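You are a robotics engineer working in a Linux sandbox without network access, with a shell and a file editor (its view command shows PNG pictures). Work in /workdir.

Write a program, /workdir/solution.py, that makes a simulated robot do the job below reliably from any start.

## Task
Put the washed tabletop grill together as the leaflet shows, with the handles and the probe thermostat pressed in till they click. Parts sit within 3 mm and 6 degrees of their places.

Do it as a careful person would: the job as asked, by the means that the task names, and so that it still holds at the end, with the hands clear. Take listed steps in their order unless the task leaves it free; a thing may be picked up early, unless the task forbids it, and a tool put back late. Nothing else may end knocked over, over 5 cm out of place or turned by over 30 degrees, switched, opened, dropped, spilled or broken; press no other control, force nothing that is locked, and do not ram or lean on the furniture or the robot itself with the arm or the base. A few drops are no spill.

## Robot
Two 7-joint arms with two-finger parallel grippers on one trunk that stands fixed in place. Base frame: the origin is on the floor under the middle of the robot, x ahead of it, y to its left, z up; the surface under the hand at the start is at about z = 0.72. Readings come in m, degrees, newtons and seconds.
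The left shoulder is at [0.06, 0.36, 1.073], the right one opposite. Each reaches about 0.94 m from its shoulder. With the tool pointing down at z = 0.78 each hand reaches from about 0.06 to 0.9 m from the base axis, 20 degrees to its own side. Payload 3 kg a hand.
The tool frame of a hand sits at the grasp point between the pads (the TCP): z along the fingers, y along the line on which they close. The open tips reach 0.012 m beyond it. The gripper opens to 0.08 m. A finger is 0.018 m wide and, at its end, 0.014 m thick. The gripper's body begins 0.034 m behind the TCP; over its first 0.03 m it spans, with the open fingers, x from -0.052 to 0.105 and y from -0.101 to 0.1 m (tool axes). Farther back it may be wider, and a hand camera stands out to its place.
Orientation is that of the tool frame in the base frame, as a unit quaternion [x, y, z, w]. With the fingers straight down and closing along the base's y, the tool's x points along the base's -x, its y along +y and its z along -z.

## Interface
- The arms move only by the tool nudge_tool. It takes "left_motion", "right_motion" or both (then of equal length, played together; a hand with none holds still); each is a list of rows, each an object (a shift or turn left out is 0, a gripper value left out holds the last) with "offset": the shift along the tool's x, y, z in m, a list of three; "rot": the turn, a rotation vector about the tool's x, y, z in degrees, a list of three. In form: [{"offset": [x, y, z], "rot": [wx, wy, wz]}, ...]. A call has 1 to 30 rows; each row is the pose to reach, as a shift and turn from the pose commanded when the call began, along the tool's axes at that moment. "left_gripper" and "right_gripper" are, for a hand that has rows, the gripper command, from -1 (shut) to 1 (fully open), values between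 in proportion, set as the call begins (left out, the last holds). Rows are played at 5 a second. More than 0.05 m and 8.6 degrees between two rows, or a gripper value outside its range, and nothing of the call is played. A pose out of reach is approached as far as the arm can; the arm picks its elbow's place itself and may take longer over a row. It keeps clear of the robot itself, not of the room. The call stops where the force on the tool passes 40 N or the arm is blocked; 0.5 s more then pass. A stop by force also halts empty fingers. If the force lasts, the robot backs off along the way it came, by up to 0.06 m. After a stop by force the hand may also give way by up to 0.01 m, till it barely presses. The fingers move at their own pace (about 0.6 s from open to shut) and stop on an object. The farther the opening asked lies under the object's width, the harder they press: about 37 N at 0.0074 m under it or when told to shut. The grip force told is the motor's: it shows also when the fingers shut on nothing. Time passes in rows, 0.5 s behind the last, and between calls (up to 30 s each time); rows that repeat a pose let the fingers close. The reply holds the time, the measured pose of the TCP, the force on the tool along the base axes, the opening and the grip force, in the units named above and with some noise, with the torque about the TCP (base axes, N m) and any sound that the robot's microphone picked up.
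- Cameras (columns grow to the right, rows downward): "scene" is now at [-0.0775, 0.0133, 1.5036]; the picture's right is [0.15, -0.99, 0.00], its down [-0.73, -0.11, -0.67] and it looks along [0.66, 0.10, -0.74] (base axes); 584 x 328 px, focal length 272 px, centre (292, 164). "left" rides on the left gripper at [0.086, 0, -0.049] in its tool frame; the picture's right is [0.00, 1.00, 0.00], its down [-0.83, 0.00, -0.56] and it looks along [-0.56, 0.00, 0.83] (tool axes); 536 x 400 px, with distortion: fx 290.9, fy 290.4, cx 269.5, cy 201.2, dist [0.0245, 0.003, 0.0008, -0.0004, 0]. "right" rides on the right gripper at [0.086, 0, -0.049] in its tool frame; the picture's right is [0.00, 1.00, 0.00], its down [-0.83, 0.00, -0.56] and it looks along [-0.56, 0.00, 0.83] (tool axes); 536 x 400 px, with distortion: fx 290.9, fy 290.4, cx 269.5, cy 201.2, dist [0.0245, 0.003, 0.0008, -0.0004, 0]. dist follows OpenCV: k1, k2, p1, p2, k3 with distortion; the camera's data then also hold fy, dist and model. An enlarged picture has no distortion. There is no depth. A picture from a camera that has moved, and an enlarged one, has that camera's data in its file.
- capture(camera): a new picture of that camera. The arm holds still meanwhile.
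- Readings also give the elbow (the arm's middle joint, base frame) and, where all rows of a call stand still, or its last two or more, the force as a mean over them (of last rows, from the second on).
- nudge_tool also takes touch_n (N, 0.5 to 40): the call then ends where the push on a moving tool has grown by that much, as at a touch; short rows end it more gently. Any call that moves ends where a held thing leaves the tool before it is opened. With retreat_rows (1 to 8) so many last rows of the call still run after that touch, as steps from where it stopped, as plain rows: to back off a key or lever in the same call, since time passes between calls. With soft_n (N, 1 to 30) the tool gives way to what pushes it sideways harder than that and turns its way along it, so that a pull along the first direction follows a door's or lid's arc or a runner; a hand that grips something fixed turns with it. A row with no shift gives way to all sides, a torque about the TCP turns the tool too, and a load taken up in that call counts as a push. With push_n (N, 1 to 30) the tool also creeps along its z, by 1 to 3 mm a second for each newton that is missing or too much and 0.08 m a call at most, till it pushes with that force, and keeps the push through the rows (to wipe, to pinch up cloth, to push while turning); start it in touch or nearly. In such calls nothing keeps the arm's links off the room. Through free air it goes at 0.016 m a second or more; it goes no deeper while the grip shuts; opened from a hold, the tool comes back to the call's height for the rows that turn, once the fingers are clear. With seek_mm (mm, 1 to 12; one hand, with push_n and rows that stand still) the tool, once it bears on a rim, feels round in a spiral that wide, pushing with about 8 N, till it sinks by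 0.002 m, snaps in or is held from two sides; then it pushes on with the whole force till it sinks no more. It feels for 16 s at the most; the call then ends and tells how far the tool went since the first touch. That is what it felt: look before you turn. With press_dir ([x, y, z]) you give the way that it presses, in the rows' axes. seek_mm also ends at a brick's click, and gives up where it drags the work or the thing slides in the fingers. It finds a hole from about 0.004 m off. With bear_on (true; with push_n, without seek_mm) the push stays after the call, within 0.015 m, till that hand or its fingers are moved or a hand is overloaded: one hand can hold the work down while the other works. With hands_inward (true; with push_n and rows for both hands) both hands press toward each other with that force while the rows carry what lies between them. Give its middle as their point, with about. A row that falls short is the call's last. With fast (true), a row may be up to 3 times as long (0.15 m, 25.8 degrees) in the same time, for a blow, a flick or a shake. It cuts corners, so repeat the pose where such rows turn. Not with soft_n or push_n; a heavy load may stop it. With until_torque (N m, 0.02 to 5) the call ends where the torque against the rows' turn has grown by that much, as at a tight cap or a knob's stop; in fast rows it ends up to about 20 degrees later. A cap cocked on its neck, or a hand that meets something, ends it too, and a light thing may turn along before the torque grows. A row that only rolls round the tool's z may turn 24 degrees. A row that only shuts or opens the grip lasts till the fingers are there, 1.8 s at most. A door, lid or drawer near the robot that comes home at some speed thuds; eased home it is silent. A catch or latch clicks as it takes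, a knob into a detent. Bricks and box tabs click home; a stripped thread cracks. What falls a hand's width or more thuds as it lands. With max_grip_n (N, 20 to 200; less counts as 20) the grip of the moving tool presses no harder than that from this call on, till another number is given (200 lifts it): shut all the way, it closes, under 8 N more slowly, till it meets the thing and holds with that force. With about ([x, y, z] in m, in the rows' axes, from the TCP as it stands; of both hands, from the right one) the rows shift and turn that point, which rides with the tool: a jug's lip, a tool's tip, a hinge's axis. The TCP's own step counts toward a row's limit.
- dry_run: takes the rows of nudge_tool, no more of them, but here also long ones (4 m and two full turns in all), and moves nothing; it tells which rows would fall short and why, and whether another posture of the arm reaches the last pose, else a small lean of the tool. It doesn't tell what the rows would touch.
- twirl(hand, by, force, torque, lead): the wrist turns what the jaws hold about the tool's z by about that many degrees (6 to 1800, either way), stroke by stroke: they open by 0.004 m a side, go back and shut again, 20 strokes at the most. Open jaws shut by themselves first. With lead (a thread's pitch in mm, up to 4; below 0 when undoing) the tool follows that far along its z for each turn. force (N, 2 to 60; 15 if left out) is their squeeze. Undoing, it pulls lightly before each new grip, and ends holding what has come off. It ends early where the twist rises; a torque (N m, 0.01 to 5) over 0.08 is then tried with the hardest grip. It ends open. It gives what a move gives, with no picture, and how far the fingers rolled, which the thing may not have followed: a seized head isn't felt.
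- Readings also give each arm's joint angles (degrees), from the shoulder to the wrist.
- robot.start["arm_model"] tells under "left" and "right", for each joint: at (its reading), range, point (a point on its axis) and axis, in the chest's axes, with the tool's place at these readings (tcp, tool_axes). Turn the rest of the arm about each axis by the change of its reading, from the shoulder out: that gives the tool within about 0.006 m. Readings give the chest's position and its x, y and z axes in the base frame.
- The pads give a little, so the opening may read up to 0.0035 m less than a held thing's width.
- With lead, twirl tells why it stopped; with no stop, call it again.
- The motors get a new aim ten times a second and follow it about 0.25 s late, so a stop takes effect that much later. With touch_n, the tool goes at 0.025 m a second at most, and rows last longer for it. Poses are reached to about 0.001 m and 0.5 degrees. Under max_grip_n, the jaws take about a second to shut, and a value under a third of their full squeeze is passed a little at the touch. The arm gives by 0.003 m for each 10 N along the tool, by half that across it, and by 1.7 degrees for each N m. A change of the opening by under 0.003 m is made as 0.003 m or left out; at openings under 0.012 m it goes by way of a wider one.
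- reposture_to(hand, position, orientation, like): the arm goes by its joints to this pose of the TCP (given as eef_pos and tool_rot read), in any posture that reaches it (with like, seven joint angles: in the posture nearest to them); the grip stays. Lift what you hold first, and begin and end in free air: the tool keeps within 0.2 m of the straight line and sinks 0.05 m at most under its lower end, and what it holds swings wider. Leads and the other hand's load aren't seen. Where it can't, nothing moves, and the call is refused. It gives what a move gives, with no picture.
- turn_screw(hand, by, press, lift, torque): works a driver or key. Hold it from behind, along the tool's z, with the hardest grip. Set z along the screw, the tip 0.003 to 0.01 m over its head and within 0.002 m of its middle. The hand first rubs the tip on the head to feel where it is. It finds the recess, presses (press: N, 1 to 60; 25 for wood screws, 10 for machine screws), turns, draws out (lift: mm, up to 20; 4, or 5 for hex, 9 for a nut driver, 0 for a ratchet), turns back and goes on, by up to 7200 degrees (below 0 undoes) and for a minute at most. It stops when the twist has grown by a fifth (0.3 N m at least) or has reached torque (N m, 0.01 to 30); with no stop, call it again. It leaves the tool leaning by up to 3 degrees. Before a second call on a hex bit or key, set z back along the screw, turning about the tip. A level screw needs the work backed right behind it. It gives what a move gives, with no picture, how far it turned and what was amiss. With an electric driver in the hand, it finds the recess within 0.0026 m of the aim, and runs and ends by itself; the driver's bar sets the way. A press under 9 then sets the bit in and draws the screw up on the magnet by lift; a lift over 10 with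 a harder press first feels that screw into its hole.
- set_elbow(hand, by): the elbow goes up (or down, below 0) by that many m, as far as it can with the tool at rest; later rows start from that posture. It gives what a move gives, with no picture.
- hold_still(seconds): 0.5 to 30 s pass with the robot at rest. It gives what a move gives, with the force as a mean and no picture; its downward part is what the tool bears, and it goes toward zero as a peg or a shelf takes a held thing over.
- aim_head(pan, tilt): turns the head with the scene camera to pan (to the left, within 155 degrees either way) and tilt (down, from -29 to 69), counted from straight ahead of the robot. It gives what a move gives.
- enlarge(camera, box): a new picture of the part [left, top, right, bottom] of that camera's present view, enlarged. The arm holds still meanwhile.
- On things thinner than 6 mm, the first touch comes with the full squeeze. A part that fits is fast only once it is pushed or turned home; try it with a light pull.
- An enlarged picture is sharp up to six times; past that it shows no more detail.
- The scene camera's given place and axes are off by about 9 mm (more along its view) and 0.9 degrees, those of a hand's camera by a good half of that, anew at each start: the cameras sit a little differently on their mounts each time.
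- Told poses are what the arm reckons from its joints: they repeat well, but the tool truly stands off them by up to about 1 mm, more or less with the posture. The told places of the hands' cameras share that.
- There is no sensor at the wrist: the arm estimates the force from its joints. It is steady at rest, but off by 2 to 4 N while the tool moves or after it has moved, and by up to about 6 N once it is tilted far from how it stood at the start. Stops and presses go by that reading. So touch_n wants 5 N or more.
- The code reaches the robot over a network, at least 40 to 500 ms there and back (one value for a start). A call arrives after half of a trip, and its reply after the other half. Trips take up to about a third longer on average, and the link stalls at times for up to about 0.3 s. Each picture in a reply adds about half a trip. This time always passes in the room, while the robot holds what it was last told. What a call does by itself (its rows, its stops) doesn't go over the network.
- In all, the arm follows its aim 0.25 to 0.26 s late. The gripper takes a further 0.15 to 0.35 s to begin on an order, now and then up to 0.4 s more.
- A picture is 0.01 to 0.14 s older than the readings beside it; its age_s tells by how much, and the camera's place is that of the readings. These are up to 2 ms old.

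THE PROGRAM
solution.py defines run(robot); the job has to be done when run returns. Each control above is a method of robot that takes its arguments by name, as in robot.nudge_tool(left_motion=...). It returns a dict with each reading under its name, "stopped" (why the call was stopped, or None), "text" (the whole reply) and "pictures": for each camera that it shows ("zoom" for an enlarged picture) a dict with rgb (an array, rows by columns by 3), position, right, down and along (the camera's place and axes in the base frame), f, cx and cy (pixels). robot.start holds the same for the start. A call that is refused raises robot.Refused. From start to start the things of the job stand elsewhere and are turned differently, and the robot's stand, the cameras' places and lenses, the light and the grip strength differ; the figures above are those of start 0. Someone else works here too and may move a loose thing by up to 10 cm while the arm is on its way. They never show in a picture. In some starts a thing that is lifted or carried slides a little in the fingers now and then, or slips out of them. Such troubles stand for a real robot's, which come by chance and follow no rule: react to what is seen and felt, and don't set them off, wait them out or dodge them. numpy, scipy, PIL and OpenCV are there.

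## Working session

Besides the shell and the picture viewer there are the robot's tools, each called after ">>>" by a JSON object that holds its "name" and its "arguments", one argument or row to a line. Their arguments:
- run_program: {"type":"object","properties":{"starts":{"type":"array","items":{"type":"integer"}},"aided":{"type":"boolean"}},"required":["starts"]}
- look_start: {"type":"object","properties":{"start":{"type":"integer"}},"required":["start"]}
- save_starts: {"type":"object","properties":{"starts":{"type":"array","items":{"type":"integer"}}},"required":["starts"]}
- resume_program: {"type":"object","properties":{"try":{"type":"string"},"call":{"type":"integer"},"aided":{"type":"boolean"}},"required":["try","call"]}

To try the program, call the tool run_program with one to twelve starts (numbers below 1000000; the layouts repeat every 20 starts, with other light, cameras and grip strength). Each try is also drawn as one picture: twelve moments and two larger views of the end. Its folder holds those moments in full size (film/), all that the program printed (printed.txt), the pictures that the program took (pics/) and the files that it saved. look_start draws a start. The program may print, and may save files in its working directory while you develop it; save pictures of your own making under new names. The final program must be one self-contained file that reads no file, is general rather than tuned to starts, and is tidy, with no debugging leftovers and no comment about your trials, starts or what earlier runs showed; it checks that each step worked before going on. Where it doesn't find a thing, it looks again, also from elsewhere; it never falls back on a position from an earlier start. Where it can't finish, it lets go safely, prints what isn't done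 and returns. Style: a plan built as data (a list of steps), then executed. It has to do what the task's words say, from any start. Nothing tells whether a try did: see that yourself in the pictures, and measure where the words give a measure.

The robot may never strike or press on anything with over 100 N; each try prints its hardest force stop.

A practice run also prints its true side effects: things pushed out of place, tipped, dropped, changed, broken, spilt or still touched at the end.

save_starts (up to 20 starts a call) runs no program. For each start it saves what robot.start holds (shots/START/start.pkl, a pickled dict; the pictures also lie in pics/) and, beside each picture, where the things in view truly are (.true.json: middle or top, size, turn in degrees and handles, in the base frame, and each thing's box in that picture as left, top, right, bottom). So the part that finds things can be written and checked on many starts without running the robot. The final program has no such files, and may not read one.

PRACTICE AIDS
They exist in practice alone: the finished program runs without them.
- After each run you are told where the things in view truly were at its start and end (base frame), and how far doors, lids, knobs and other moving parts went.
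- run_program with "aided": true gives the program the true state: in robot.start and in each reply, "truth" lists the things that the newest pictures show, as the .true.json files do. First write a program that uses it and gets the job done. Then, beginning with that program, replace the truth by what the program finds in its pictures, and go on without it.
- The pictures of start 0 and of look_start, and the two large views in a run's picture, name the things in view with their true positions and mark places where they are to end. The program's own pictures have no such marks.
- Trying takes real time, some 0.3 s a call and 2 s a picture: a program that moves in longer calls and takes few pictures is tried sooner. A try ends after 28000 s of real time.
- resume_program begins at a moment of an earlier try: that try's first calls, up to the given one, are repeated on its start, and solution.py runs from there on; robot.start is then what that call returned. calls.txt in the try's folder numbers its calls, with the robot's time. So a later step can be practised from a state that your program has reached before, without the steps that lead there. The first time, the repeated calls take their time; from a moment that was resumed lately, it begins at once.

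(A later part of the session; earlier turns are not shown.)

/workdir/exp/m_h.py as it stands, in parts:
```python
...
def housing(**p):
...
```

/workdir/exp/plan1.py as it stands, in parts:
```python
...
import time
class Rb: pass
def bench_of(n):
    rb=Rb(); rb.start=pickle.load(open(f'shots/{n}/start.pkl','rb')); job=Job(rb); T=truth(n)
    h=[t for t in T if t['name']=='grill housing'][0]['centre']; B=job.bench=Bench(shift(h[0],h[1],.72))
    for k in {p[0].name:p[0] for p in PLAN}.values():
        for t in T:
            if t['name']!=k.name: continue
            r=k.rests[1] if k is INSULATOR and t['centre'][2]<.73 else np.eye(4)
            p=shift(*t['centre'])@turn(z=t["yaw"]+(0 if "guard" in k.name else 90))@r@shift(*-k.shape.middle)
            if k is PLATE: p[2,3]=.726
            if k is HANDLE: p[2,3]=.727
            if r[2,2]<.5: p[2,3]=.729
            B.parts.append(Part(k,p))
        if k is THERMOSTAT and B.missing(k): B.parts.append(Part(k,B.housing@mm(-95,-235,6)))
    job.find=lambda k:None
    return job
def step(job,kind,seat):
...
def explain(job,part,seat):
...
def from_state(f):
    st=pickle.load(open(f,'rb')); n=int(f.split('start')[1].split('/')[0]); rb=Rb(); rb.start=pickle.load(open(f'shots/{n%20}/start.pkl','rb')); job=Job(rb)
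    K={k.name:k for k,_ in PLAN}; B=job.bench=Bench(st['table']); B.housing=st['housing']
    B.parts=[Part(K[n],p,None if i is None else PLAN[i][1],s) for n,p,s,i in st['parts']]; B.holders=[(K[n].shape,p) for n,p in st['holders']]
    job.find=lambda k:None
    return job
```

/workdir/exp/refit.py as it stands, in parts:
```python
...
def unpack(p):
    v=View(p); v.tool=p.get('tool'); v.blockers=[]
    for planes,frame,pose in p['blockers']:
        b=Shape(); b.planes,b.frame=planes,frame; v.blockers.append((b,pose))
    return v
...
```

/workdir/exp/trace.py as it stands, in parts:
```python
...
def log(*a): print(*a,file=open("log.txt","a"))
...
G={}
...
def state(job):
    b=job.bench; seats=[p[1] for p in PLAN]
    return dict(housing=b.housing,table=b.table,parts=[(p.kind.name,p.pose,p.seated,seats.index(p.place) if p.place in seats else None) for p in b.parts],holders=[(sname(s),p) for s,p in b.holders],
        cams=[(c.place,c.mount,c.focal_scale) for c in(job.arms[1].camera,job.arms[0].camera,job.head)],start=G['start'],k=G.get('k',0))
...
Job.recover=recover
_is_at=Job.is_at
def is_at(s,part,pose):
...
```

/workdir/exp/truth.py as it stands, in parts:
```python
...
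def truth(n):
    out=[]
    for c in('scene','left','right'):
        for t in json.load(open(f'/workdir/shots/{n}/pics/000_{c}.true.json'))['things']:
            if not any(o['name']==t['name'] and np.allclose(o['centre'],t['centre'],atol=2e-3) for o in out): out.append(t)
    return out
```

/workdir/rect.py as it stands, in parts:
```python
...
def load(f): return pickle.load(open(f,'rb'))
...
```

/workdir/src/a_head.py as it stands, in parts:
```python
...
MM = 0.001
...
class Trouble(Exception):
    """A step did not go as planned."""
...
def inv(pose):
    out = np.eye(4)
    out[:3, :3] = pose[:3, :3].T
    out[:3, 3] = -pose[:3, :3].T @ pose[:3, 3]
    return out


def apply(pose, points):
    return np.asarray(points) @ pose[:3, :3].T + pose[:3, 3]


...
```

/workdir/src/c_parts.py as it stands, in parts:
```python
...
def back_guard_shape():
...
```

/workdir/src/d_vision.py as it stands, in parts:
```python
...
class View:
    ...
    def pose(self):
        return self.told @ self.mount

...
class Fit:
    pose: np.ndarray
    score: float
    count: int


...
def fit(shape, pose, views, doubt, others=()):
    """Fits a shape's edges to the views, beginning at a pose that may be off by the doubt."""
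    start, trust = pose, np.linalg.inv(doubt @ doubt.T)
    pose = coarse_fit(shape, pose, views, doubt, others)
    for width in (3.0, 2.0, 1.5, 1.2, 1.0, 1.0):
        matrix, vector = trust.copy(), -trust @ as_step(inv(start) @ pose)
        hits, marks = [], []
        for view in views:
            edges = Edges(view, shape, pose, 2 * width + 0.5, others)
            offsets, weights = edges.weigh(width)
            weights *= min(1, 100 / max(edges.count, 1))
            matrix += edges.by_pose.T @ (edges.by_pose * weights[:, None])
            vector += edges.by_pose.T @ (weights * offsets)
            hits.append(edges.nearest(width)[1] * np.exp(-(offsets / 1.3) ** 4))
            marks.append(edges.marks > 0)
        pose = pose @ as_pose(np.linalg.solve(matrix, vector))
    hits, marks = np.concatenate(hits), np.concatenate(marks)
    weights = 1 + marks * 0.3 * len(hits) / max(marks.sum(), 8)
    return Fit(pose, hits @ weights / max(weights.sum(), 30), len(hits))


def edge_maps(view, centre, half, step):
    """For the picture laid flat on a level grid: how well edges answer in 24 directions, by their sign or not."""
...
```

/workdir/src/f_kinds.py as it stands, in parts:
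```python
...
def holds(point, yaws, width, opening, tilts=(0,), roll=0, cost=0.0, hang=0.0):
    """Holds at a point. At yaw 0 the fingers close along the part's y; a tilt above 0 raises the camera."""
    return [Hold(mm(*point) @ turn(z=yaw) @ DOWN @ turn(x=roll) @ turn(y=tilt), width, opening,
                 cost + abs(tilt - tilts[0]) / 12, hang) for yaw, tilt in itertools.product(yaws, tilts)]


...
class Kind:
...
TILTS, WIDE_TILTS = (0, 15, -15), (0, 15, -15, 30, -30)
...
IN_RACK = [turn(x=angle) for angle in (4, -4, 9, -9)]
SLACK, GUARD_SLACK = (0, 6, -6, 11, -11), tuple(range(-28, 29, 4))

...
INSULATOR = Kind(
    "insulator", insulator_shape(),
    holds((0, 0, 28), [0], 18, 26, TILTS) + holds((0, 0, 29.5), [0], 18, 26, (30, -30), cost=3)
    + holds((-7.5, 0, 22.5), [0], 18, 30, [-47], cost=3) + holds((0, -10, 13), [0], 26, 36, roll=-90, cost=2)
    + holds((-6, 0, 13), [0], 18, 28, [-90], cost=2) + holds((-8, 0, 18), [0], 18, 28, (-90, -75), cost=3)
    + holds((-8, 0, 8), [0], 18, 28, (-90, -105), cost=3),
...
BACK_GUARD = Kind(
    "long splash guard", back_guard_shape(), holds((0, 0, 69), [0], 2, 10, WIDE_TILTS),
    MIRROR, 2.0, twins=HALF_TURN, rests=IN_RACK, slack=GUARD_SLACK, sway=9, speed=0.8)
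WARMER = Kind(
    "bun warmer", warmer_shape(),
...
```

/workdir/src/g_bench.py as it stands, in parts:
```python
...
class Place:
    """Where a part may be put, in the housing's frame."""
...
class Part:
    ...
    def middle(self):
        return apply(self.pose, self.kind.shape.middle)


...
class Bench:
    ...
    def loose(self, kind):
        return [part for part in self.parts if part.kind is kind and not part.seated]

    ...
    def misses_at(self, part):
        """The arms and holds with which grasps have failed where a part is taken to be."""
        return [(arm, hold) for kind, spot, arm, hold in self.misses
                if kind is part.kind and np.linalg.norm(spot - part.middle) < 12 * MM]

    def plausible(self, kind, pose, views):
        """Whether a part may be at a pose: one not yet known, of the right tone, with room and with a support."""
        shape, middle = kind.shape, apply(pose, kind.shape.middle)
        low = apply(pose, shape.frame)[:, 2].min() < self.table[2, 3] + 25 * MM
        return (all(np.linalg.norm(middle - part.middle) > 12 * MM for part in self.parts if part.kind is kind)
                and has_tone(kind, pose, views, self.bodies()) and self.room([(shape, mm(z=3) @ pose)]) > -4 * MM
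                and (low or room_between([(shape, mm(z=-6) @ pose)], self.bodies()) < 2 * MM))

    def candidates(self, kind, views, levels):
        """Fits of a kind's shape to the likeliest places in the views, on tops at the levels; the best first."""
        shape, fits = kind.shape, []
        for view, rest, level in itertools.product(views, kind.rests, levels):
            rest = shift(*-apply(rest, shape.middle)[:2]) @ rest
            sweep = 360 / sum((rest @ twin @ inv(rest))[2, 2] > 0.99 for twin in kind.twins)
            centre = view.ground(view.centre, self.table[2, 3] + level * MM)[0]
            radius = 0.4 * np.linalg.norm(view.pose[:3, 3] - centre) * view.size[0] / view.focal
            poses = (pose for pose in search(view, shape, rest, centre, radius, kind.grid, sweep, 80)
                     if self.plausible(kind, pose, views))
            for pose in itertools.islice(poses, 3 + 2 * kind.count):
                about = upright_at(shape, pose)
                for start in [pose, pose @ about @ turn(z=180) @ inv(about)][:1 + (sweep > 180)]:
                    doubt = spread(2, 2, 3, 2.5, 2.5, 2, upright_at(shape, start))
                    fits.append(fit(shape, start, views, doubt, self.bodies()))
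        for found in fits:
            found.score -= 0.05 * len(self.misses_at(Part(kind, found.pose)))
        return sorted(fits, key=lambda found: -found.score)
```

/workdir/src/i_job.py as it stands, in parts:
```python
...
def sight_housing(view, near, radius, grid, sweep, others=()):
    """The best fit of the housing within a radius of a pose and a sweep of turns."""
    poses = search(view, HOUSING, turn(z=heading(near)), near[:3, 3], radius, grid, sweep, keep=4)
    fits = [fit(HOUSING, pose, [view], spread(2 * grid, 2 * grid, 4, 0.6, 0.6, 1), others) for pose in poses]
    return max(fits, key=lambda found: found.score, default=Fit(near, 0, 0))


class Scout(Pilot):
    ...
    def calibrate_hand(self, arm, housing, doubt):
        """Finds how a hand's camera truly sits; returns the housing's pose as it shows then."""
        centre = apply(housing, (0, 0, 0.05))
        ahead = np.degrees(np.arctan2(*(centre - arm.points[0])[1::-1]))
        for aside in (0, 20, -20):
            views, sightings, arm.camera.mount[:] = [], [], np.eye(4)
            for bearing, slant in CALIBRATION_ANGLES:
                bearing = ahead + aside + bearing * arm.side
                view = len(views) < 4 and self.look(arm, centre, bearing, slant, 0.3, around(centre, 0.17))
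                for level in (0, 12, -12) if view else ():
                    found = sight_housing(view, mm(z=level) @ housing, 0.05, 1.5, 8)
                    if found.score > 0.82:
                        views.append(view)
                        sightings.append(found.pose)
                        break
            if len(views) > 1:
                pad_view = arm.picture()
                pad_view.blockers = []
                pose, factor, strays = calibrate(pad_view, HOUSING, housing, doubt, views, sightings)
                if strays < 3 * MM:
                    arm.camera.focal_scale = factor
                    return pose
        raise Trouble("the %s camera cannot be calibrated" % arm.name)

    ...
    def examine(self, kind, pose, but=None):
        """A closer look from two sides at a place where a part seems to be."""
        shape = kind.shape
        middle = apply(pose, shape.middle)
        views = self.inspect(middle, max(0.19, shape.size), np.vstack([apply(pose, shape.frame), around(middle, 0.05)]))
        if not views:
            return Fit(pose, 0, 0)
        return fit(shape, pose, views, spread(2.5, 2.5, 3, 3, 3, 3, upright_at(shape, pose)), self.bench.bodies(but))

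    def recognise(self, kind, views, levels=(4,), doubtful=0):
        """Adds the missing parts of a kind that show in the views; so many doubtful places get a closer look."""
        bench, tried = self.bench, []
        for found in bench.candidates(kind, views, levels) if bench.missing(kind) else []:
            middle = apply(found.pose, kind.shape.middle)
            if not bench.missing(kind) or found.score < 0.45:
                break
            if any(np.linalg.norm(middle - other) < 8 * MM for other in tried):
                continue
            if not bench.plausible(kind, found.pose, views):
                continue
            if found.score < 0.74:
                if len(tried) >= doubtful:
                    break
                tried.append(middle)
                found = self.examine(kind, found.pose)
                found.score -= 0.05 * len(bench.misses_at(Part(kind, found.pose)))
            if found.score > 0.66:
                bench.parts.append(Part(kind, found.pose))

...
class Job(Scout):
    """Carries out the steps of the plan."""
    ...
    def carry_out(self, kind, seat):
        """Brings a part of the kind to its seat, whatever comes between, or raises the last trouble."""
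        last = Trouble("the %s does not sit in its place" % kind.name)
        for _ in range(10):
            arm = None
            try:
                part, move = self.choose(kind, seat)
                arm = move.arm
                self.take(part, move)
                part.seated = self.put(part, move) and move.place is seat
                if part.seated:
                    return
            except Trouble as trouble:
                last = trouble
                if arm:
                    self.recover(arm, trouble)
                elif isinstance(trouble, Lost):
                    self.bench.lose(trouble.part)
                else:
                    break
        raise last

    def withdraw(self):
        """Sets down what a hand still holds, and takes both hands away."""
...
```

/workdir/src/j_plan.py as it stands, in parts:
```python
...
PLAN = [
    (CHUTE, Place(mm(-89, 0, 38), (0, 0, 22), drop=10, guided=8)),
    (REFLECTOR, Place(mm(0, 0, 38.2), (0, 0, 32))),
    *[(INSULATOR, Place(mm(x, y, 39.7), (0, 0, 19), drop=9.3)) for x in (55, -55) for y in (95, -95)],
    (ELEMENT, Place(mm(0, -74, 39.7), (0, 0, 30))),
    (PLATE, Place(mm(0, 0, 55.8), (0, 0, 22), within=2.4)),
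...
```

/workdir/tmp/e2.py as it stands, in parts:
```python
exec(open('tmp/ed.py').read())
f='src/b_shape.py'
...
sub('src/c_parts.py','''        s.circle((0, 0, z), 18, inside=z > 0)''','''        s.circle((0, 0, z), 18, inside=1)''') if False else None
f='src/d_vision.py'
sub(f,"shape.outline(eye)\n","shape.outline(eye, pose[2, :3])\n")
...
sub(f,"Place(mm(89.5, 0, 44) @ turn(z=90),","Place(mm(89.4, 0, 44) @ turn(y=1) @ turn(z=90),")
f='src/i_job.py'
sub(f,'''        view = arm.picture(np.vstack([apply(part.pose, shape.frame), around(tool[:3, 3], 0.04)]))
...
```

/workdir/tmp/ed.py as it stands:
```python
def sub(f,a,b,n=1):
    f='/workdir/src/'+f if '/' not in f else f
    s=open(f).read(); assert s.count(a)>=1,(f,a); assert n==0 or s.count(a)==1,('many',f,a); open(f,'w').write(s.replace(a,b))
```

```bash
cd /workdir; cat > tmp/e1.py <<'E'
exec(open('tmp/ed.py').read())
f='src/i_job.py'
sub(f,"""        last = Trouble("the %s does not sit in its place" % kind.name)
        for _ in range(10):""","""        last, fruitless = Trouble("the %s does not sit in its place" % kind.name), 0
        for _ in range(12):""")
sub(f,"""                else:
                    break
        raise last""","""                elif (fruitless := fruitless + 1) > 1:
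                    break
        raise last""")
sub('exp/trace.py',"_is_at=Job.is_at","""_choose=Job.choose
def choose(s,kind,seat):
    try: return _choose(s,kind,seat)
    except Trouble as e: log(' TROUBLE(choose)',repr(e),'call',G['r'].n); G['c']=G.get('c',0)+1; pickle.dump(state(s),open('stateC%d.pkl'%G['c'],'wb')); raise
Job.choose=choose
_is_at=Job.is_at""")
E
python3 tmp/e1.py; grep -h "RECOGNISE insul" runs/012_start{2,4,8}/log.txt | cut -c1-260 | head -24; cat tmp/b1.py; ./py -c "
from exp.truth import *
for n in (2,4,6,8,12):
    T=truth(n); h=[t for t in T if t['name']=='grill housing'][0]['centre']
    print(n,[(round((t['centre'][0]-h[0])*1000),round((t['centre'][1]-h[1])*1000),round(t['centre'][2]*1000-720),t['yaw']) for t in T if t['name']=='insulator'])
"; python3 --version
```

```text
  RECOGNISE insulator v [5, 6] [array([ -14.1, -258.4,    5.4,   -0.2,   -0.6,    3.8]), array([ -14.2, -345.1,    5.1,   -0.5,   -0.2,    3.8]), array([ -14. , -215. ,    5.4,    0.5,   -0.7,   -3.7])] missing 1 scores [np.float64(0.95), np.float64(0.94), np.
  RECOGNISE insulator v [7, 8] [] missing 1 scores [np.float64(0.79), np.float64(0.66), np.float64(0.44), np.float64(0.44), np.float64(0.43), np.float64(0.42)] 24s
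  RECOGNISE insulator v [5, 6] [] missing 1 scores [np.float64(0.69), np.float64(0.67), np.float64(0.57), np.float64(0.48), np.float64(0.48), np.float64(0.43)] 46s
  RECOGNISE insulator v [7, 8] [] missing 1 scores [np.float64(0.79), np.float64(0.66), np.float64(0.48), np.float64(0.44), np.float64(0.44), np.float64(0.43)] 32s
  RECOGNISE insulator v [9, 10] [] missing 1 scores [np.float64(0.72), np.float64(0.51), np.float64(0.47), np.float64(0.43), np.float64(0.43), np.float64(0.4)] 15s
  RECOGNISE insulator v [11, 12] [] missing 1 scores [np.float64(0.85), np.float64(0.66), np.float64(0.49), np.float64(0.47), np.float64(0.46), np.float64(0.42)] 6s
  RECOGNISE insulator v [9, 10] [array([ -70.8, -163.9,    8.2,   67. ,   70.3,  -67.5])] missing 0 scores [np.float64(0.72), np.float64(0.51), np.float64(0.47), np.float64(0.43), np.float64(0.43), np.float64(0.4)] 18s
  RECOGNISE insulator v [13, 14] [array([ -70.9, -163.8,    9. ,   67.3,   69.4,  -68.5])] missing 0 scores [np.float64(0.72), np.float64(0.61), np.float64(0.58), np.float64(0.57), np.float64(0.55), np.float64(0.54)] 35s
  RECOGNISE insulator v [15, 16] [array([ -70.8, -164. ,    8.1,   67.2,   69.9,  -67.9])] missing 0 scores [np.float64(0.71), np.float64(0.62), np.float64(0.57), np.float64(0.56), np.float64(0.56), np.float64(0.55)] 38s
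  RECOGNISE insulator v [17, 18] [array([ -71. , -163.8,    8.5,   67.2,   70. ,  -67.9])] missing 0 scores [np.float64(0.69), np.float64(0.62), np.float64(0.54), np.float64(0.54), np.float64(0.53), np.float64(0.53)] 43s
  RECOGNISE insulator v [19, 20] [] missing 1 scores [np.float64(0.59), np.float64(0.58), np.float64(0.57), np.float64(0.54), np.float64(0.5), np.float64(0.5)] 29s
  RECOGNISE insulator v [21, 22] [] missing 1 scores [np.float64(0.51), np.float64(0.46), np.float64(0.46), np.float64(0.46), np.float64(0.45), np.float64(0.41)] 8s
  RECOGNISE insulator v [23, 24] [] missing 1 scores [np.float64(0.56), np.float64(0.52), np.float64(0.48), np.float64(0.46), np.float64(0.43), np.float64(0.41)] 9s
  RECOGNISE insulator v [21, 22] [] missing 1 scores [np.float64(0.51), np.float64(0.46), np.float64(0.46), np.float64(0.46), np.float64(0.45), np.float64(0.41)] 31s
  RECOGNISE insulator v [23, 24] [] missing 1 scores [np.float64(0.56), np.float64(0.52), np.float64(0.48), np.float64(0.46), np.float64(0.43), np.float64(0.41)] 30s
  RECOGNISE insulator v [25, 26] [array([-89.8, -19.3,  71.2, -71.1,  71. ,  68.3])] missing 0 scores [np.float64(0.75), np.float64(0.58), np.float64(0.57), np.float64(0.56), np.float64(0.55), np.float64(0.55)] 13s
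  RECOGNISE insulator v [27, 28] [] missing 1 scores [np.float64(0.68), np.float64(0.59), np.float64(0.59), np.float64(0.59), np.float64(0.55), np.float64(0.54)] 40s
  RECOGNISE insulator v [29, 30] [] missing 1 scores [np.float64(0.66), np.float64(0.51), np.float64(0.45), np.float64(0.44), np.float64(0.44), np.float64(0.43)] 4s
  RECOGNISE insulator v [31, 32] [] missing 1 scores [np.float64(0.93), np.float64(0.5), np.float64(0.5), np.float64(0.47), np.float64(0.46), np.float64(0.46)] 5s
  RECOGNISE insulator v [29, 30] [] missing 1 scores [np.float64(0.66), np.float64(0.51), np.float64(0.45), np.float64(0.44), np.float64(0.44), np.float64(0.43)] 21s
  RECOGNISE insulator v [31, 32] [] missing 1 scores [np.float64(0.93), np.float64(0.5), np.float64(0.5), np.float64(0.47), np.float64(0.46), np.float64(0.46)] 29s
  RECOGNISE insulator v [33, 34] [array([-90.4,  12.3,  68. ,  68.8,  69.7, -68.8])] missing 0 scores [np.float64(0.77), np.float64(0.6), np.float64(0.58), np.float64(0.56), np.float64(0.56), np.float64(0.53)] 14s
  RECOGNISE insulator v [35, 36] [] missing 1 scores [np.float64(0.67), np.float64(0.6), np.float64(0.59), np.float64(0.58), np.float64(0.57), np.float64(0.56)] 41s
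  RECOGNISE insulator v [37, 38] [] missing 1 scores [np.float64(0.7), np.float64(0.51), np.float64(0.49), np.float64(0.49), np.float64(0.49), np.float64(0.45)] 5s
from exp.tune import *
from exp.truth import truth
for n in (2,4,8,5,17,7,11):
    d=f'runs/012_start{n}'; T=truth(n); H=pickle.load(open(d+'/state00.pkl','rb'))['housing']; s=''
    for f in sorted(glob.glob(d+'/*examine*.pkl')):
        r=loadfit(f); k=next(k for k in KINDS if k.shape is r['shape'])
        if k not in(INSULATOR,WARMER,THERMOSTAT,SIDE_GUARD): continue
        g=fit(k.shape,r['found'],r['views'],r['doubt'],r['others']); m=apply(g.pose,k.shape.middle)
        ok=any(t['name']==k.name and np.linalg.norm(m-t['centre'])<.008 for t in T)
        if g.score>.6 or ok: s+=' %s%s%s:%.2f/%d(%d,%d,%d)'%(f.split('/')[-1][1:4],k.name.split()[-1][:1],'+' if ok else '',g.score,g.count,*(apply(inv(H),m)*1000))
    print(n,s)
2 [(-15, -215, 19, -90.0), (-15, -258, 19, -90.0), (-71, -177, 8, 3.0), (-15, -344, 19, -90.0)]
4 [(-20, -226, 19, -87.0), (78, -181, 8, -10.0), (-15, -312, 19, -87.0), (-13, -355, 19, -87.0)]
6 [(-15, -215, 19, -90.0), (-15, -258, 19, -90.0), (-89, -172, 8, -176.0), (-15, -344, 19, -90.0)]
8 [(-61, -176, 8, 178.0), (-30, -253, 19, 86.0), (-15, -301, 19, -90.0), (-15, -344, 19, -90.0)]
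12 [(-23, -238, 19, -90.0), (-42, -185, 8, 177.0), (-134, -160, 13, -165.0), (10, -276, 19, -11.0)]
Python 3.13.15
```

```bash
cd /workdir; OMP_NUM_THREADS=1 ./py tmp/b1.py; cat > tmp/b4.py <<'E'
from exp.plan1 import *
from exp.refit import unpack
def one(n):
    d=f'runs/012_start{n}'; T=truth(n); job=from_state(d+'/state00.pkl'); B=job.bench; s=''
    keep=[p for p in B.parts if not(p.kind is INSULATOR and p.pose[2,2]<.5 and p.pose[2,2]>-.5)]
    for a in(5,7,9,11,13):
        B.parts=list(keep)
        try: V=[unpack(pickle.load(open(d+'/v%02d.pkl'%i,'rb'))) for i in(a,a+1)]
        except: continue
        t=time.time(); out=[]
        for f in B.candidates(INSULATOR,V,(4,)):
            m=apply(f.pose,INSULATOR.shape.middle)
            if any(np.linalg.norm(m-o)<.008 for o in out) or f.score<.45: continue
            out.append(m); ok=any(t['name']=='insulator' and np.linalg.norm(m-t['centre'])<.008 for t in T)
            if B.plausible(INSULATOR,f.pose,V): s+=' %s%.2f/%d(%d,%d,%d)'%('+' if ok else '',f.score,f.count,*(apply(inv(B.housing),m)*1000))
        s+=' |v%d %.0fs\n'%(a,time.time()-t)
    return str(n)+s
from multiprocessing import Pool
for r in Pool(2).imap(one,(2,4,8)): print(r)
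E
OMP_NUM_THREADS=1 ./py tmp/b4.py
```

```text
2  002w+:0.89/932(15,-493,13) 003i+:0.91/180(-70,-176,9) 004i+:0.95/179(-70,-176,8) 065i+:0.96/180(-70,-176,8) 066i+:0.91/179(-70,-176,9) 067i+:0.92/180(-70,-176,8) 069i+:0.92/181(-70,-176,8) 070i+:0.93/181(-70,-176,8) 072i+:0.94/180(-70,-176,8) 078i+:0.93/179(-70,-176,8) 080i+:0.93/181(-70,-176,8) 086i:0.63/155(-68,103,61) 088i+:0.94/179(-70,-176,8) 093i+:0.92/179(-70,-176,8) 095i:0.61/167(-90,-6,68) 097i+:0.92/181(-70,-176,8) 098i:0.68/98(225,-3,45) 102i+:0.93/180(-70,-176,8) 108i:0.81/98(209,-204,71) 110i+:0.96/181(-70,-176,8) 115i+:0.92/179(-70,-176,9) 116i+:0.96/180(-70,-176,8) 118i:0.67/83(-89,1,61) 120i+:0.93/179(-70,-176,9) 122i:0.82/98(230,26,49)
4  003w+:0.86/931(8,-457,17) 060i+:0.87/212(77,-181,9) 062i+:0.87/212(77,-181,9) 063i+:0.86/212(77,-181,10) 065i+:0.86/212(77,-181,10) 069i+:0.83/212(77,-181,9) 070i+:0.84/211(77,-180,8) 071i+:0.87/206(77,-181,10) 073i+:0.71/211(76,-181,9)
8  002i+:0.93/183(-60,-177,9) 003i:0.68/205(-58,-184,-3) 061i+:0.94/179(-60,-177,9)
5  002w+:0.84/1030(-44,-503,13) 151w+:0.87/1030(-44,-503,12) 152w+:0.84/1030(-44,-503,13) 153w+:0.90/1030(-44,-503,12) 154w:0.62/1030(-83,-516,12) 155w+:0.87/1030(-44,-503,13) 156w+:0.89/1030(-44,-503,12) 157w:0.62/1030(-23,-496,13) 158w+:0.86/1030(-44,-503,12) 160w+:0.90/1029(-44,-503,12) 162w+:0.89/1028(-44,-503,12) 163w+:0.90/1009(-44,-503,12)
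17  143g:0.93/443(183,-46,37) 144g:0.89/444(182,-46,38) 145g:0.64/26(79,50,36) 146g:0.89/442(182,-46,38) 182w+:0.84/1032(-52,-512,9) 183w+:0.77/1029(-52,-512,8) 185w+:0.87/1032(-52,-512,10) 186w:0.63/1032(-33,-520,10) 187w+:0.82/1032(-52,-512,9) 188w:0.64/1031(-35,-519,10) 189w+:0.85/1032(-52,-512,10) 190w:0.62/1029(-4,-530,8) 191w+:0.86/1032(-52,-512,9) 192w:0.62/1031(-28,-521,10) 193w+:0.89/1032(-52,-512,11) 194w:0.64/1030(-31,-520,9) 195w+:0.88/1032(-52,-512,10) 197w+:0.84/1029(-52,-512,9) 199w+:0.89/1030(-52,-512,10)
7  003w+:0.83/932(0,-447,17) 177t:0.79/382(-59,-271,23) 179t:0.83/382(-59,-271,23) 181t:0.87/382(-60,-271,23) 183t:0.87/382(-59,-271,23) 185t:0.75/382(-59,-271,23) 187t:0.91/382(-59,-271,23) 189t:0.73/383(-59,-271,23) 191t:0.87/382(-60,-271,23) 193t:0.84/382(-59,-271,23) 195t:0.82/382(-59,-271,23) 197t:0.86/382(-60,-271,23) 199t:0.62/381(-60,-271,24)
11  003w+:0.92/931(29,-455,14) 038i:0.89/223(54,95,54) 039i:0.92/223(54,95,54)
2 +0.91/206(-70,-176,8) 0.55/201(-80,-222,7) 0.52/201(-49,-186,8) 0.49/199(-58,-176,13) 0.46/108(34,-165,14) 0.46/201(-63,-184,6) |v5 5s
 0.75/98(-222,-542,13) 0.69/81(231,-291,17) 0.51/199(122,-401,18) 0.49/114(204,-296,12) 0.46/212(-92,-612,8) |v7 5s
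 +0.92/206(-70,-176,8) 0.57/193(-80,-222,8) 0.55/58(-86,-474,13) 0.55/200(-59,-177,12) 0.50/136(-60,-152,12) 0.47/185(-78,-152,11) 0.47/107(35,-164,13) 0.46/108(190,-274,13) |v9 5s
 0.75/98(-223,-543,13) 0.53/96(-151,-314,14) 0.51/109(203,-296,13) 0.46/86(-154,-351,12) |v11 5s
 +0.81/182(-69,-176,8) 0.72/30(90,-146,7) 0.47/40(81,-148,7) 0.47/224(-69,-170,16) 0.45/112(-227,29,14) |v13 5s

4 +0.81/221(75,-181,11) 0.52/189(-36,-164,13) 0.52/53(124,-106,15) 0.51/192(60,-189,12) |v5 5s
 0.48/88(-13,-331,11) |v7 5s
 +0.87/210(77,-181,11) 0.62/141(28,-189,7) 0.46/153(-34,-163,11) |v9 5s
 +0.83/221(75,-181,11) 0.54/186(-36,-163,12) 0.52/192(60,-189,12) |v11 5s
 0.47/73(-121,-474,16) |v13 5s

8 +0.81/205(-60,-177,10) 0.60/36(-128,-443,15) 0.52/138(-42,-164,7) 0.45/200(-77,-154,12) |v5 5s
 0.48/154(-121,-327,11) |v7 5s
 +0.83/203(-60,-177,10) 0.69/45(-129,-443,15) 0.57/129(-54,-154,12) 0.55/38(124,-106,13) 0.55/34(-110,-443,15) |v9 5s
 0.48/181(149,-607,9) 0.47/206(-110,-607,6) 0.46/194(141,-606,11) 0.46/203(-96,-606,9) |v11 5s
```

```bash
cd /workdir; cat > tmp/e1.py <<'E'
exec(open('tmp/ed.py').read())
f='src/d_vision.py'
sub(f,"""    score: float
    count: int
""","""    score: float = 0.0
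    count: int = 0          # how many edge points it rests on
    views: int = 0          # how many views show enough of them
""")
sub(f,"""    hits, marks = np.concatenate(hits), np.concatenate(marks)
""","""    showing, hits, marks = sum(len(each) > 25 for each in hits), np.concatenate(hits), np.concatenate(marks)
""")
sub(f,"len(hits))\n\n\ndef edge_maps","len(hits), showing)\n\n\ndef edge_maps")
f='src/g_bench.py'
sub(f,"""        for found in fits:
            found.score -= 0.05 * len(self.misses_at(Part(kind, found.pose)))
        return sorted(fits, key=lambda found: -found.score)
""","""        return sorted((self.discount(kind, found) for found in fits), key=lambda found: -found.score)

    def discount(self, kind, found):
        \"\"\"Lowers the score of a find for grasps that have failed there, and if it shows in one view only.\"\"\"
        found.score -= 0.04 * len(self.misses_at(Part(kind, found.pose))) + 0.12 * (found.views < 2)
        return found
""")
f='src/i_job.py'
sub(f,"""                found = self.examine(kind, found.pose)
                found.score -= 0.05 * len(bench.misses_at(Part(kind, found.pose)))
""","""                found = bench.discount(kind, self.examine(kind, found.pose))
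""")
s=open(f).read().replace('Fit(near, 0, 0)','Fit(near)').replace('Fit(pose, 0, 0)','Fit(pose)'); open(f,'w').write(s)
sub(f,"if strays < 3 * MM:","if strays < 4 * MM:")
sub(f,"            if found.score > 0.66:\n","            if found.score > 0.68:\n")
E
python3 tmp/e1.py; grep -n "Fit(" src/*.py; sed -i 's/            if k is PLATE: p\[2,3\]=.726/            if k.sway: p=p@mm(z=-30)@mm(z=30)@turn(x=LEAN)\n&/; s/^class Rb: pass/class Rb: pass\nimport os; LEAN=float(os.environ.get("LEAN",4))/' exp/plan1.py; cat > tmp/b5.py <<'E'
from exp.plan1 import *
import exp.plan1 as P
def one(a):
    n,P.LEAN=a; job=bench_of(n); B=job.bench; s='%2d %+d'%a
    for kind,seat in PLAN[:10]:
        p=B.loose(kind)
        if p: p[0].pose=B.housing@seat.pose; p[0].seated=True
    for kind,seat in PLAN[10:13]:
        before={p:p.middle[0]-B.housing[0,3] for p in B.loose(kind)}; r=step(job,kind,seat); s+=' %s@%.0f'%(r,[v for p,v in before.items() if p.seated][0]*1000)
    return s
from multiprocessing import Pool
for r in Pool(2).imap(one,[(n,l) for n in (2,5,8,10,11,14,16,19) for l in(4,-4,10,-10)]): print(r)
E
OMP_NUM_THREADS=1 ./py tmp/b5.py
```

```text
src/d_vision.py:161:    return Fit(pose, hits @ weights / max(weights.sum(), 30), len(hits), showing)
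src/i_job.py:61:    return max(fits, key=lambda found: found.score, default=Fit(near))
src/i_job.py:154:            return Fit(pose)
 2 +4 l0@163 l0@138 l0s-4@188
 2 -4 l0s-4@167 l0s-4@142 l0s-12@192
 2 +10 l0s4@159 l0@134 l0@184
 2 -10 l0s-12@171 l0s-8@146 l0s-16@196
 5 +4 r5@156 r5@131 r0@181
 5 -4 r5@160 r5@135 l0@185
 5 +10 l0s4@152 r5@127 r0@177
 5 -10 l0s-4@164 l0@139 l0s-8@189
 8 +4 l0@163 l0@138 l0@188
 8 -4 l0@167 l0@142 l0s-4@192
 8 +10 l0@159 l0@134 l0@184
 8 -10 l0s-4@171 l0@146 l2s-12@196
10 +4 l10s-4@169 l0s-4@144 l2s-8@194
10 -4 l12s-8@173 l12s-4@148 l3s16@198
10 +10 l0@165 l0@140 l0@190
10 -10 l22s-16@177 l8s8@152 l3s20(4)@202
11 +4 l10s-4(4)@169 l10s-4@144 l2s-12@194
11 -4 l22s-16@173 l12s-8@148 l3s20(4)@198
11 +10 l20s-4@165 l0@140 FAIL@190
11 -10 l12s-12(4)@152 FAIL@177 l3s28(5)@202
14 +4 l10s-4@171 l0s-4@146 l2s-8@196
14 -4 l12s-8@175 l12s-4@150 l3s16@200
14 +10 l0@167 l0@142 l0@192
14 -10 l22s-16@179 l18s8@154 l3s24@204
16 +4 l0s-4@169 l0@144 l2s-4@194
16 -4 l12s-8@173 l2s-4@148 l3s12@198
16 +10 l0@165 l0@140 l0@190
16 -10 l12s-12@177 l12s-8@152 l2s-20@202
19 +4 l12@174 l10s-4@149 l3s8@199
19 -4 l22s-12(3)@178 l12s-8@153 l3s16(4)@203
19 +10 l20s-4@170 l0@145 l2s-4@195
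19 -10 l22s-20(4)@182 l14s-8@157 l4s-24(5)@207
```

```bash
cd /workdir; cat > tmp/b6.py <<'E'
from exp.plan1 import *
import exp.plan1 as P
for n,l,k in((11,10,12),(11,-10,11)):
    P.LEAN=l; job=bench_of(n); B=job.bench; print(B.housing[:3,3])
    for kind,seat in PLAN[:10]:
        p=B.loose(kind)
        if p: p[0].pose=B.housing@seat.pose; p[0].seated=True
    for kind,seat in PLAN[10:k]: step(job,kind,seat)
    kind,seat=PLAN[k]; explain(job,B.loose(kind)[0],seat)
E
OMP_NUM_THREADS=1 ./py tmp/b6.py | cut -c1-420
```

```text
[0.67 0.12 0.72]
== long splash guard [196. -54.   4.] -96.00000000000001
   pick r  0:inf,-25p/plate 1:inf,-25p/plate 2:inf,-25p/plate 3:14,-24p/plate 4:11,-24p/plate
   pick l  0:4,-9p/plate 1:3,-5p/plate 2:3,-5p/plate 3:3,-5p/plate 4:3,-5p/plate
   place r  0:inf,19 1:inf,15 2:inf,15 3:3,13 4:2,5
   place l  0:0,19 1:0,15 2:0,15 3:0,13 4:0,5
[0.67 0.12 0.72]
== sloped splash guard [171. -51.   4.] -96.00000000000001
   pick r  0:inf,-14p/plate 1:inf,-14p/plate 2:inf,-13p/plate 3:inf,-15p/plate 4:inf,-14p/plate 5:inf,-33p/surr 6:inf,-38p/surr 7:inf,-30p/surr 8:inf,-43p/surr 9:inf,-34p/surr 10:inf,-11p/plate 11:inf,-12p/plate 12:inf,-10p/plate 13:inf,-13p/plate 14:inf,-11p/plate 15:inf,-36p/surr 16:inf,-41p/surr 17:inf,-33p/surr 18:inf,-47p/surr 19:inf,-37p/surr 20:inf,-5p/plate 21:inf,-7p/plate 22:inf,-6p/plate 23:inf,-31p/surr 2
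   pick l  0:10,-14p/plate 1:inf,-14p/plate 2:8,-13p/plate 3:inf,-15p/plate 4:8,-11p/plate 5:13,-14p/plate 6:9,-13p/plate 7:inf,-30p/surr 8:8,-11p/plate 9:inf,-34p/surr 10:8,-11p/plate 11:11,-12p/plate 12:8,-7p/plate 13:inf,-13p/plate 14:7,-8p/plate 15:11,-11p/plate 16:8,-7p/plate 17:14,-12p/plate 18:7,-8p/plate 19:inf,-37p/surr 20:9,-5p/plate 21:inf,-7p/plate 22:8,-6p/plate 23:11,-5p/plate 24:8,-6p/plate 25:inf,-27p
   place r  0:0,10 1:0,8 2:0,7 3:inf,6 4:0,5 5:0,10 6:0,7 7:0,8 8:0,5 9:inf,6 10:0,9 11:0,6 12:0,7 13:2,6 14:0,6 15:0,9 16:0,7 17:0,6 18:0,6 19:2,6 20:0,20 21:0,16 22:0,16 23:0,20 24:0,16 25:0,16
   place l  0:0,10 1:1,8 2:0,7 3:inf,6 4:0,5 5:0,10 6:0,7 7:1,8 8:0,5 9:inf,6 10:0,9 11:0,6 12:0,7 13:inf,6 14:0,6 15:0,9 16:0,7 17:0,6 18:0,6 19:inf,6 20:0,20 21:0,16 22:0,16 23:0,20 24:0,16 25:0,16
```

```bash
cd /workdir; sed -i 's/tuple(range(-28, 29, 4))/tuple(range(-30, 31, 2))/' src/f_kinds.py; sed -i 's/for n in (2,5,8,10,11,14,16,19) for l in(4,-4,10,-10)/for n in (11,19) for l in(4,-4,7,-7,10,-10)/' tmp/b5.py; time OMP_NUM_THREADS=1 ./py tmp/b5.py
```

```text
11 +4 l22s-6@169 l0s-6@144 l3s10(3)@194
11 -4 l22s-14@173 l12s-6@148 l3s20(4)@198
11 +7 l10s-2@167 l0s-4@142 l2s-6(4)@192
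11 -7 l22s-18(3)@175 l12s-10@150 l3s24(4)@200
11 +10 l10s2@165 l0@140 FAIL@190
11 -10 l12s-14@152 FAIL@177 l3s28(5)@202
19 +4 l12@174 l10s-4@149 l3s8@199
19 -4 l12s-10(3)@178 l12s-6@153 l3s16(4)@203
19 +7 l10s-2@172 l10s-2@147 l2s-6@197
19 -7 l22s-16(3)@180 l12s-10@155 l3s20(4)@205
19 +10 l10s2@170 l0@145 l2s-2@195
19 -10 l22s-20(4)@182 l14s-8@157 l4s-24(5)@207
real	1m1.374s
user	1m56.002s
sys	0m0.095s
```

```bash
cd /workdir; cat > tmp/e1.py <<'E'
exec(open('tmp/ed.py').read())
sub('src/f_kinds.py',"""back_guard_shape(), holds((0, 0, 69), [0], 2, 10, WIDE_TILTS),
""","""back_guard_shape(),
    holds((0, 0, 69), [0], 2, 10, WIDE_TILTS) + holds((0, 0, 73), [0], 2, 10, TILTS, cost=5),
""")
E
python3 tmp/e1.py;  sed -i 's/for n in (11,19) for l in(4,-4,7,-7,10,-10)/for n in (11,) for l in(4,-4,10,-10)/' tmp/b5.py; OMP_NUM_THREADS=1 ./py tmp/b5.py; OMP_NUM_THREADS=1 ./py exp/plan1.py "range(20)" | cut -c1-200; ./mk
```

```text
11 +4 l22s-6@169 l0s-6@144 l3s10(3)@194
11 -4 l22s-14@173 l12s-6@148 l3s20(4)@198
11 +10 l10s2@165 l0@140 l7s-2(3)@190
11 -10 l12s-14@152 FAIL@177 l3s28(5)@202
 0 chu:l0 ref:l3 ins:l0 ins:l0 ins:l0 ins:r0 ele:r0 pla:l4 han:l0 han:r0 gua:l0s2 gua:l0 gua:l0 war:l14 the:r1 cup:r1 33s
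 1 chu:r0 ref:l3 ins:l0 ins:r0 ins:l0 ins:r0 ele:r0 pla:l4 han:l0 han:r0 gua:l0s2 gua:l0 gua:l0 war:r2 the:r2 cup:r0 41s
 2 chu:l0 ref:l3 ins:l0 ins:l0 ins:l0 ins:l8+r5+l0 ele:r9+l9 pla:l4 han:l0 han:r0 gua:l0s2 gua:l0 gua:l0s-4 war:l8 the:r1 cup:r1 37s
 3 chu:r0 ref:l3 ins:l0 ins:r0 ins:r0 ins:r0 ele:r0 pla:l4s5 han:l0 han:r0 gua:l0 gua:l0 gua:l0s-2 war:r0 the:l1 cup:r0 33s
 4 chu:r0 ref:l3 ins:l0 ins:r0 ins:r0 ins:l8+l5+r0 ele:r0 pla:l4 han:l0 han:r0 gua:l0s2 gua:l0 gua:l0 war:r0 the:l2 cup:r0 52s
 5 chu:r0 ref:l3 ins:l0 ins:l0 ins:l0 ins:r0 ele:r0 pla:l4s5(4) han:r0 han:r0 gua:l0s2 gua:r5 gua:r0 war:r0 the:l0 cup:l3 43s
 6 chu:r0 ref:l3 ins:l0 ins:r0 ins:l0 ins:r11+r5+r0 ele:r0 pla:l4s5 han:l0 han:r0 gua:l0s2 gua:l0 gua:l0 war:r2 the:r0 cup:r0 46s
 7 chu:r0 ref:l3 ins:l0 ins:r0 ins:l0 ins:r0 ele:r0 pla:l4s5 han:l0 han:r0 gua:l0s2 gua:l0 gua:l0 war:r0 the:r2 cup:l3 38s
 8 chu:r0 ref:l3 ins:l0 ins:l0 ins:l0 ins:l8+r5+r0 ele:l1s6 pla:l4 han:l0 han:r0 gua:l0s2 gua:l0 gua:l0 war:l0 the:r0 cup:r3 43s
 9 chu:r0 ref:l3 ins:l0 ins:r0 ins:l0 ins:r0 ele:r0 pla:l4 han:l0 han:r0 gua:l0s2 gua:l0 gua:l0 war:r2 the:r0 cup:r3 36s
10 chu:r0 ref:l3 ins:l0 ins:l0 ins:l1 ins:r0 ele:r0 pla:l4 han:l2 han:r0 gua:l0s-6 gua:l0s-2 gua:l2s-6 war:r12 the:r1 cup:r0 33s
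11 chu:r0 ref:l3 ins:l2 ins:r0 ins:r1 ins:r0 ele:r0 pla:l4 han:r0+l0 han:r0 gua:l22s-6 gua:l0s-6 gua:l3s10(3) war:r2 the:l1 cup:l1 34s
12 chu:r0 ref:l3 ins:l0 ins:r0 ins:r0 ins:l10+r5+r0 ele:r0 pla:l4 han:l2 han:r0 gua:l0s2 gua:l0 gua:l0 war:r0 the:l1 cup:l3 45s
13 chu:r0 ref:l3 ins:l0 ins:r0 ins:l1 ins:r0 ele:r0 pla:l0s-5 han:l0 han:r0 gua:l0s2 gua:l0 gua:l0 war:r0 the:r0 cup:r3 34s
14 chu:r0 ref:l3 ins:l0 ins:r0 ins:r1 ins:r0 ele:r0 pla:l4 han:l2 han:r0 gua:l10s-4 gua:l0s-4 gua:l2s-8 war:r2 the:l1 cup:l1 27s
15 chu:l0 ref:l3s-6 ins:l0 ins:l0 ins:l0 ins:l0 ele:r1s-11+l3 pla:l4 han:l0 han:r0 gua:l0 gua:l0 gua:l0s-2 war:r0+l2 the:r1 cup:r1 37s
16 chu:r0 ref:l3 ins:l0 ins:l0 ins:l1 ins:r0 ele:r0 pla:l4 han:l2 han:r0 gua:l0s-4 gua:l0s-2 gua:l2s-4 war:r4 the:r1 cup:r0 29s
17 chu:r0 ref:l3 ins:l0 ins:r0 ins:l1 ins:r0 ele:r0 pla:l4s5 han:l0 han:r0 gua:l0s2 gua:l0 gua:l0 war:l0 the:r0 cup:r0 36s
18 chu:r0 ref:l3 ins:l0 ins:r0 ins:r0 ins:none ele:r0 pla:l4s5 han:r0 han:r0 gua:l0s2 gua:r5 gua:l0 war:r0 the:l0 cup:l3 32s
19 chu:r0 ref:l3 ins:l2 ins:r0 ins:r0 ins:r0 ele:r0 pla:l6 han:r0+l0 han:r0 gua:l12 gua:l10s-4 gua:l3s8 war:r0 the:l1 cup:r0 32s
```

```bash
cd /workdir
cat > exp/sumlog.py <<'E'
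import sys,glob,re
for d in sorted(glob.glob(sys.argv[1]),key=lambda d:int(d.split('start')[1])):
    L=open(d+'/log.txt').read().split('\n'); s=d.split('/')[-1]+':'; 
    for l in L:
        if l.startswith('STEP'): s+=' %s'%l.split()[1]
        elif l.startswith(' TAKE'): s+=l.split(' hold')[0].split()[-1][0]
        elif 'TROUBLE' in l: s+=' [%s]'%re.sub(r"TROUBLE|Lost\(|Trouble\(|'|\"|\)|the ","",l).strip()[:75]
        elif 'ISAT False' in l: s+='!'
        elif 'INSERT False' in l: s+='x'
        elif 'seek<' in l: s+='s'
        elif 'thud' in l: s+='(thud)'
        elif l.startswith('END') or 'Error' in l: s+=' '+l
    print(s)
E
```

```text
(no output)
```

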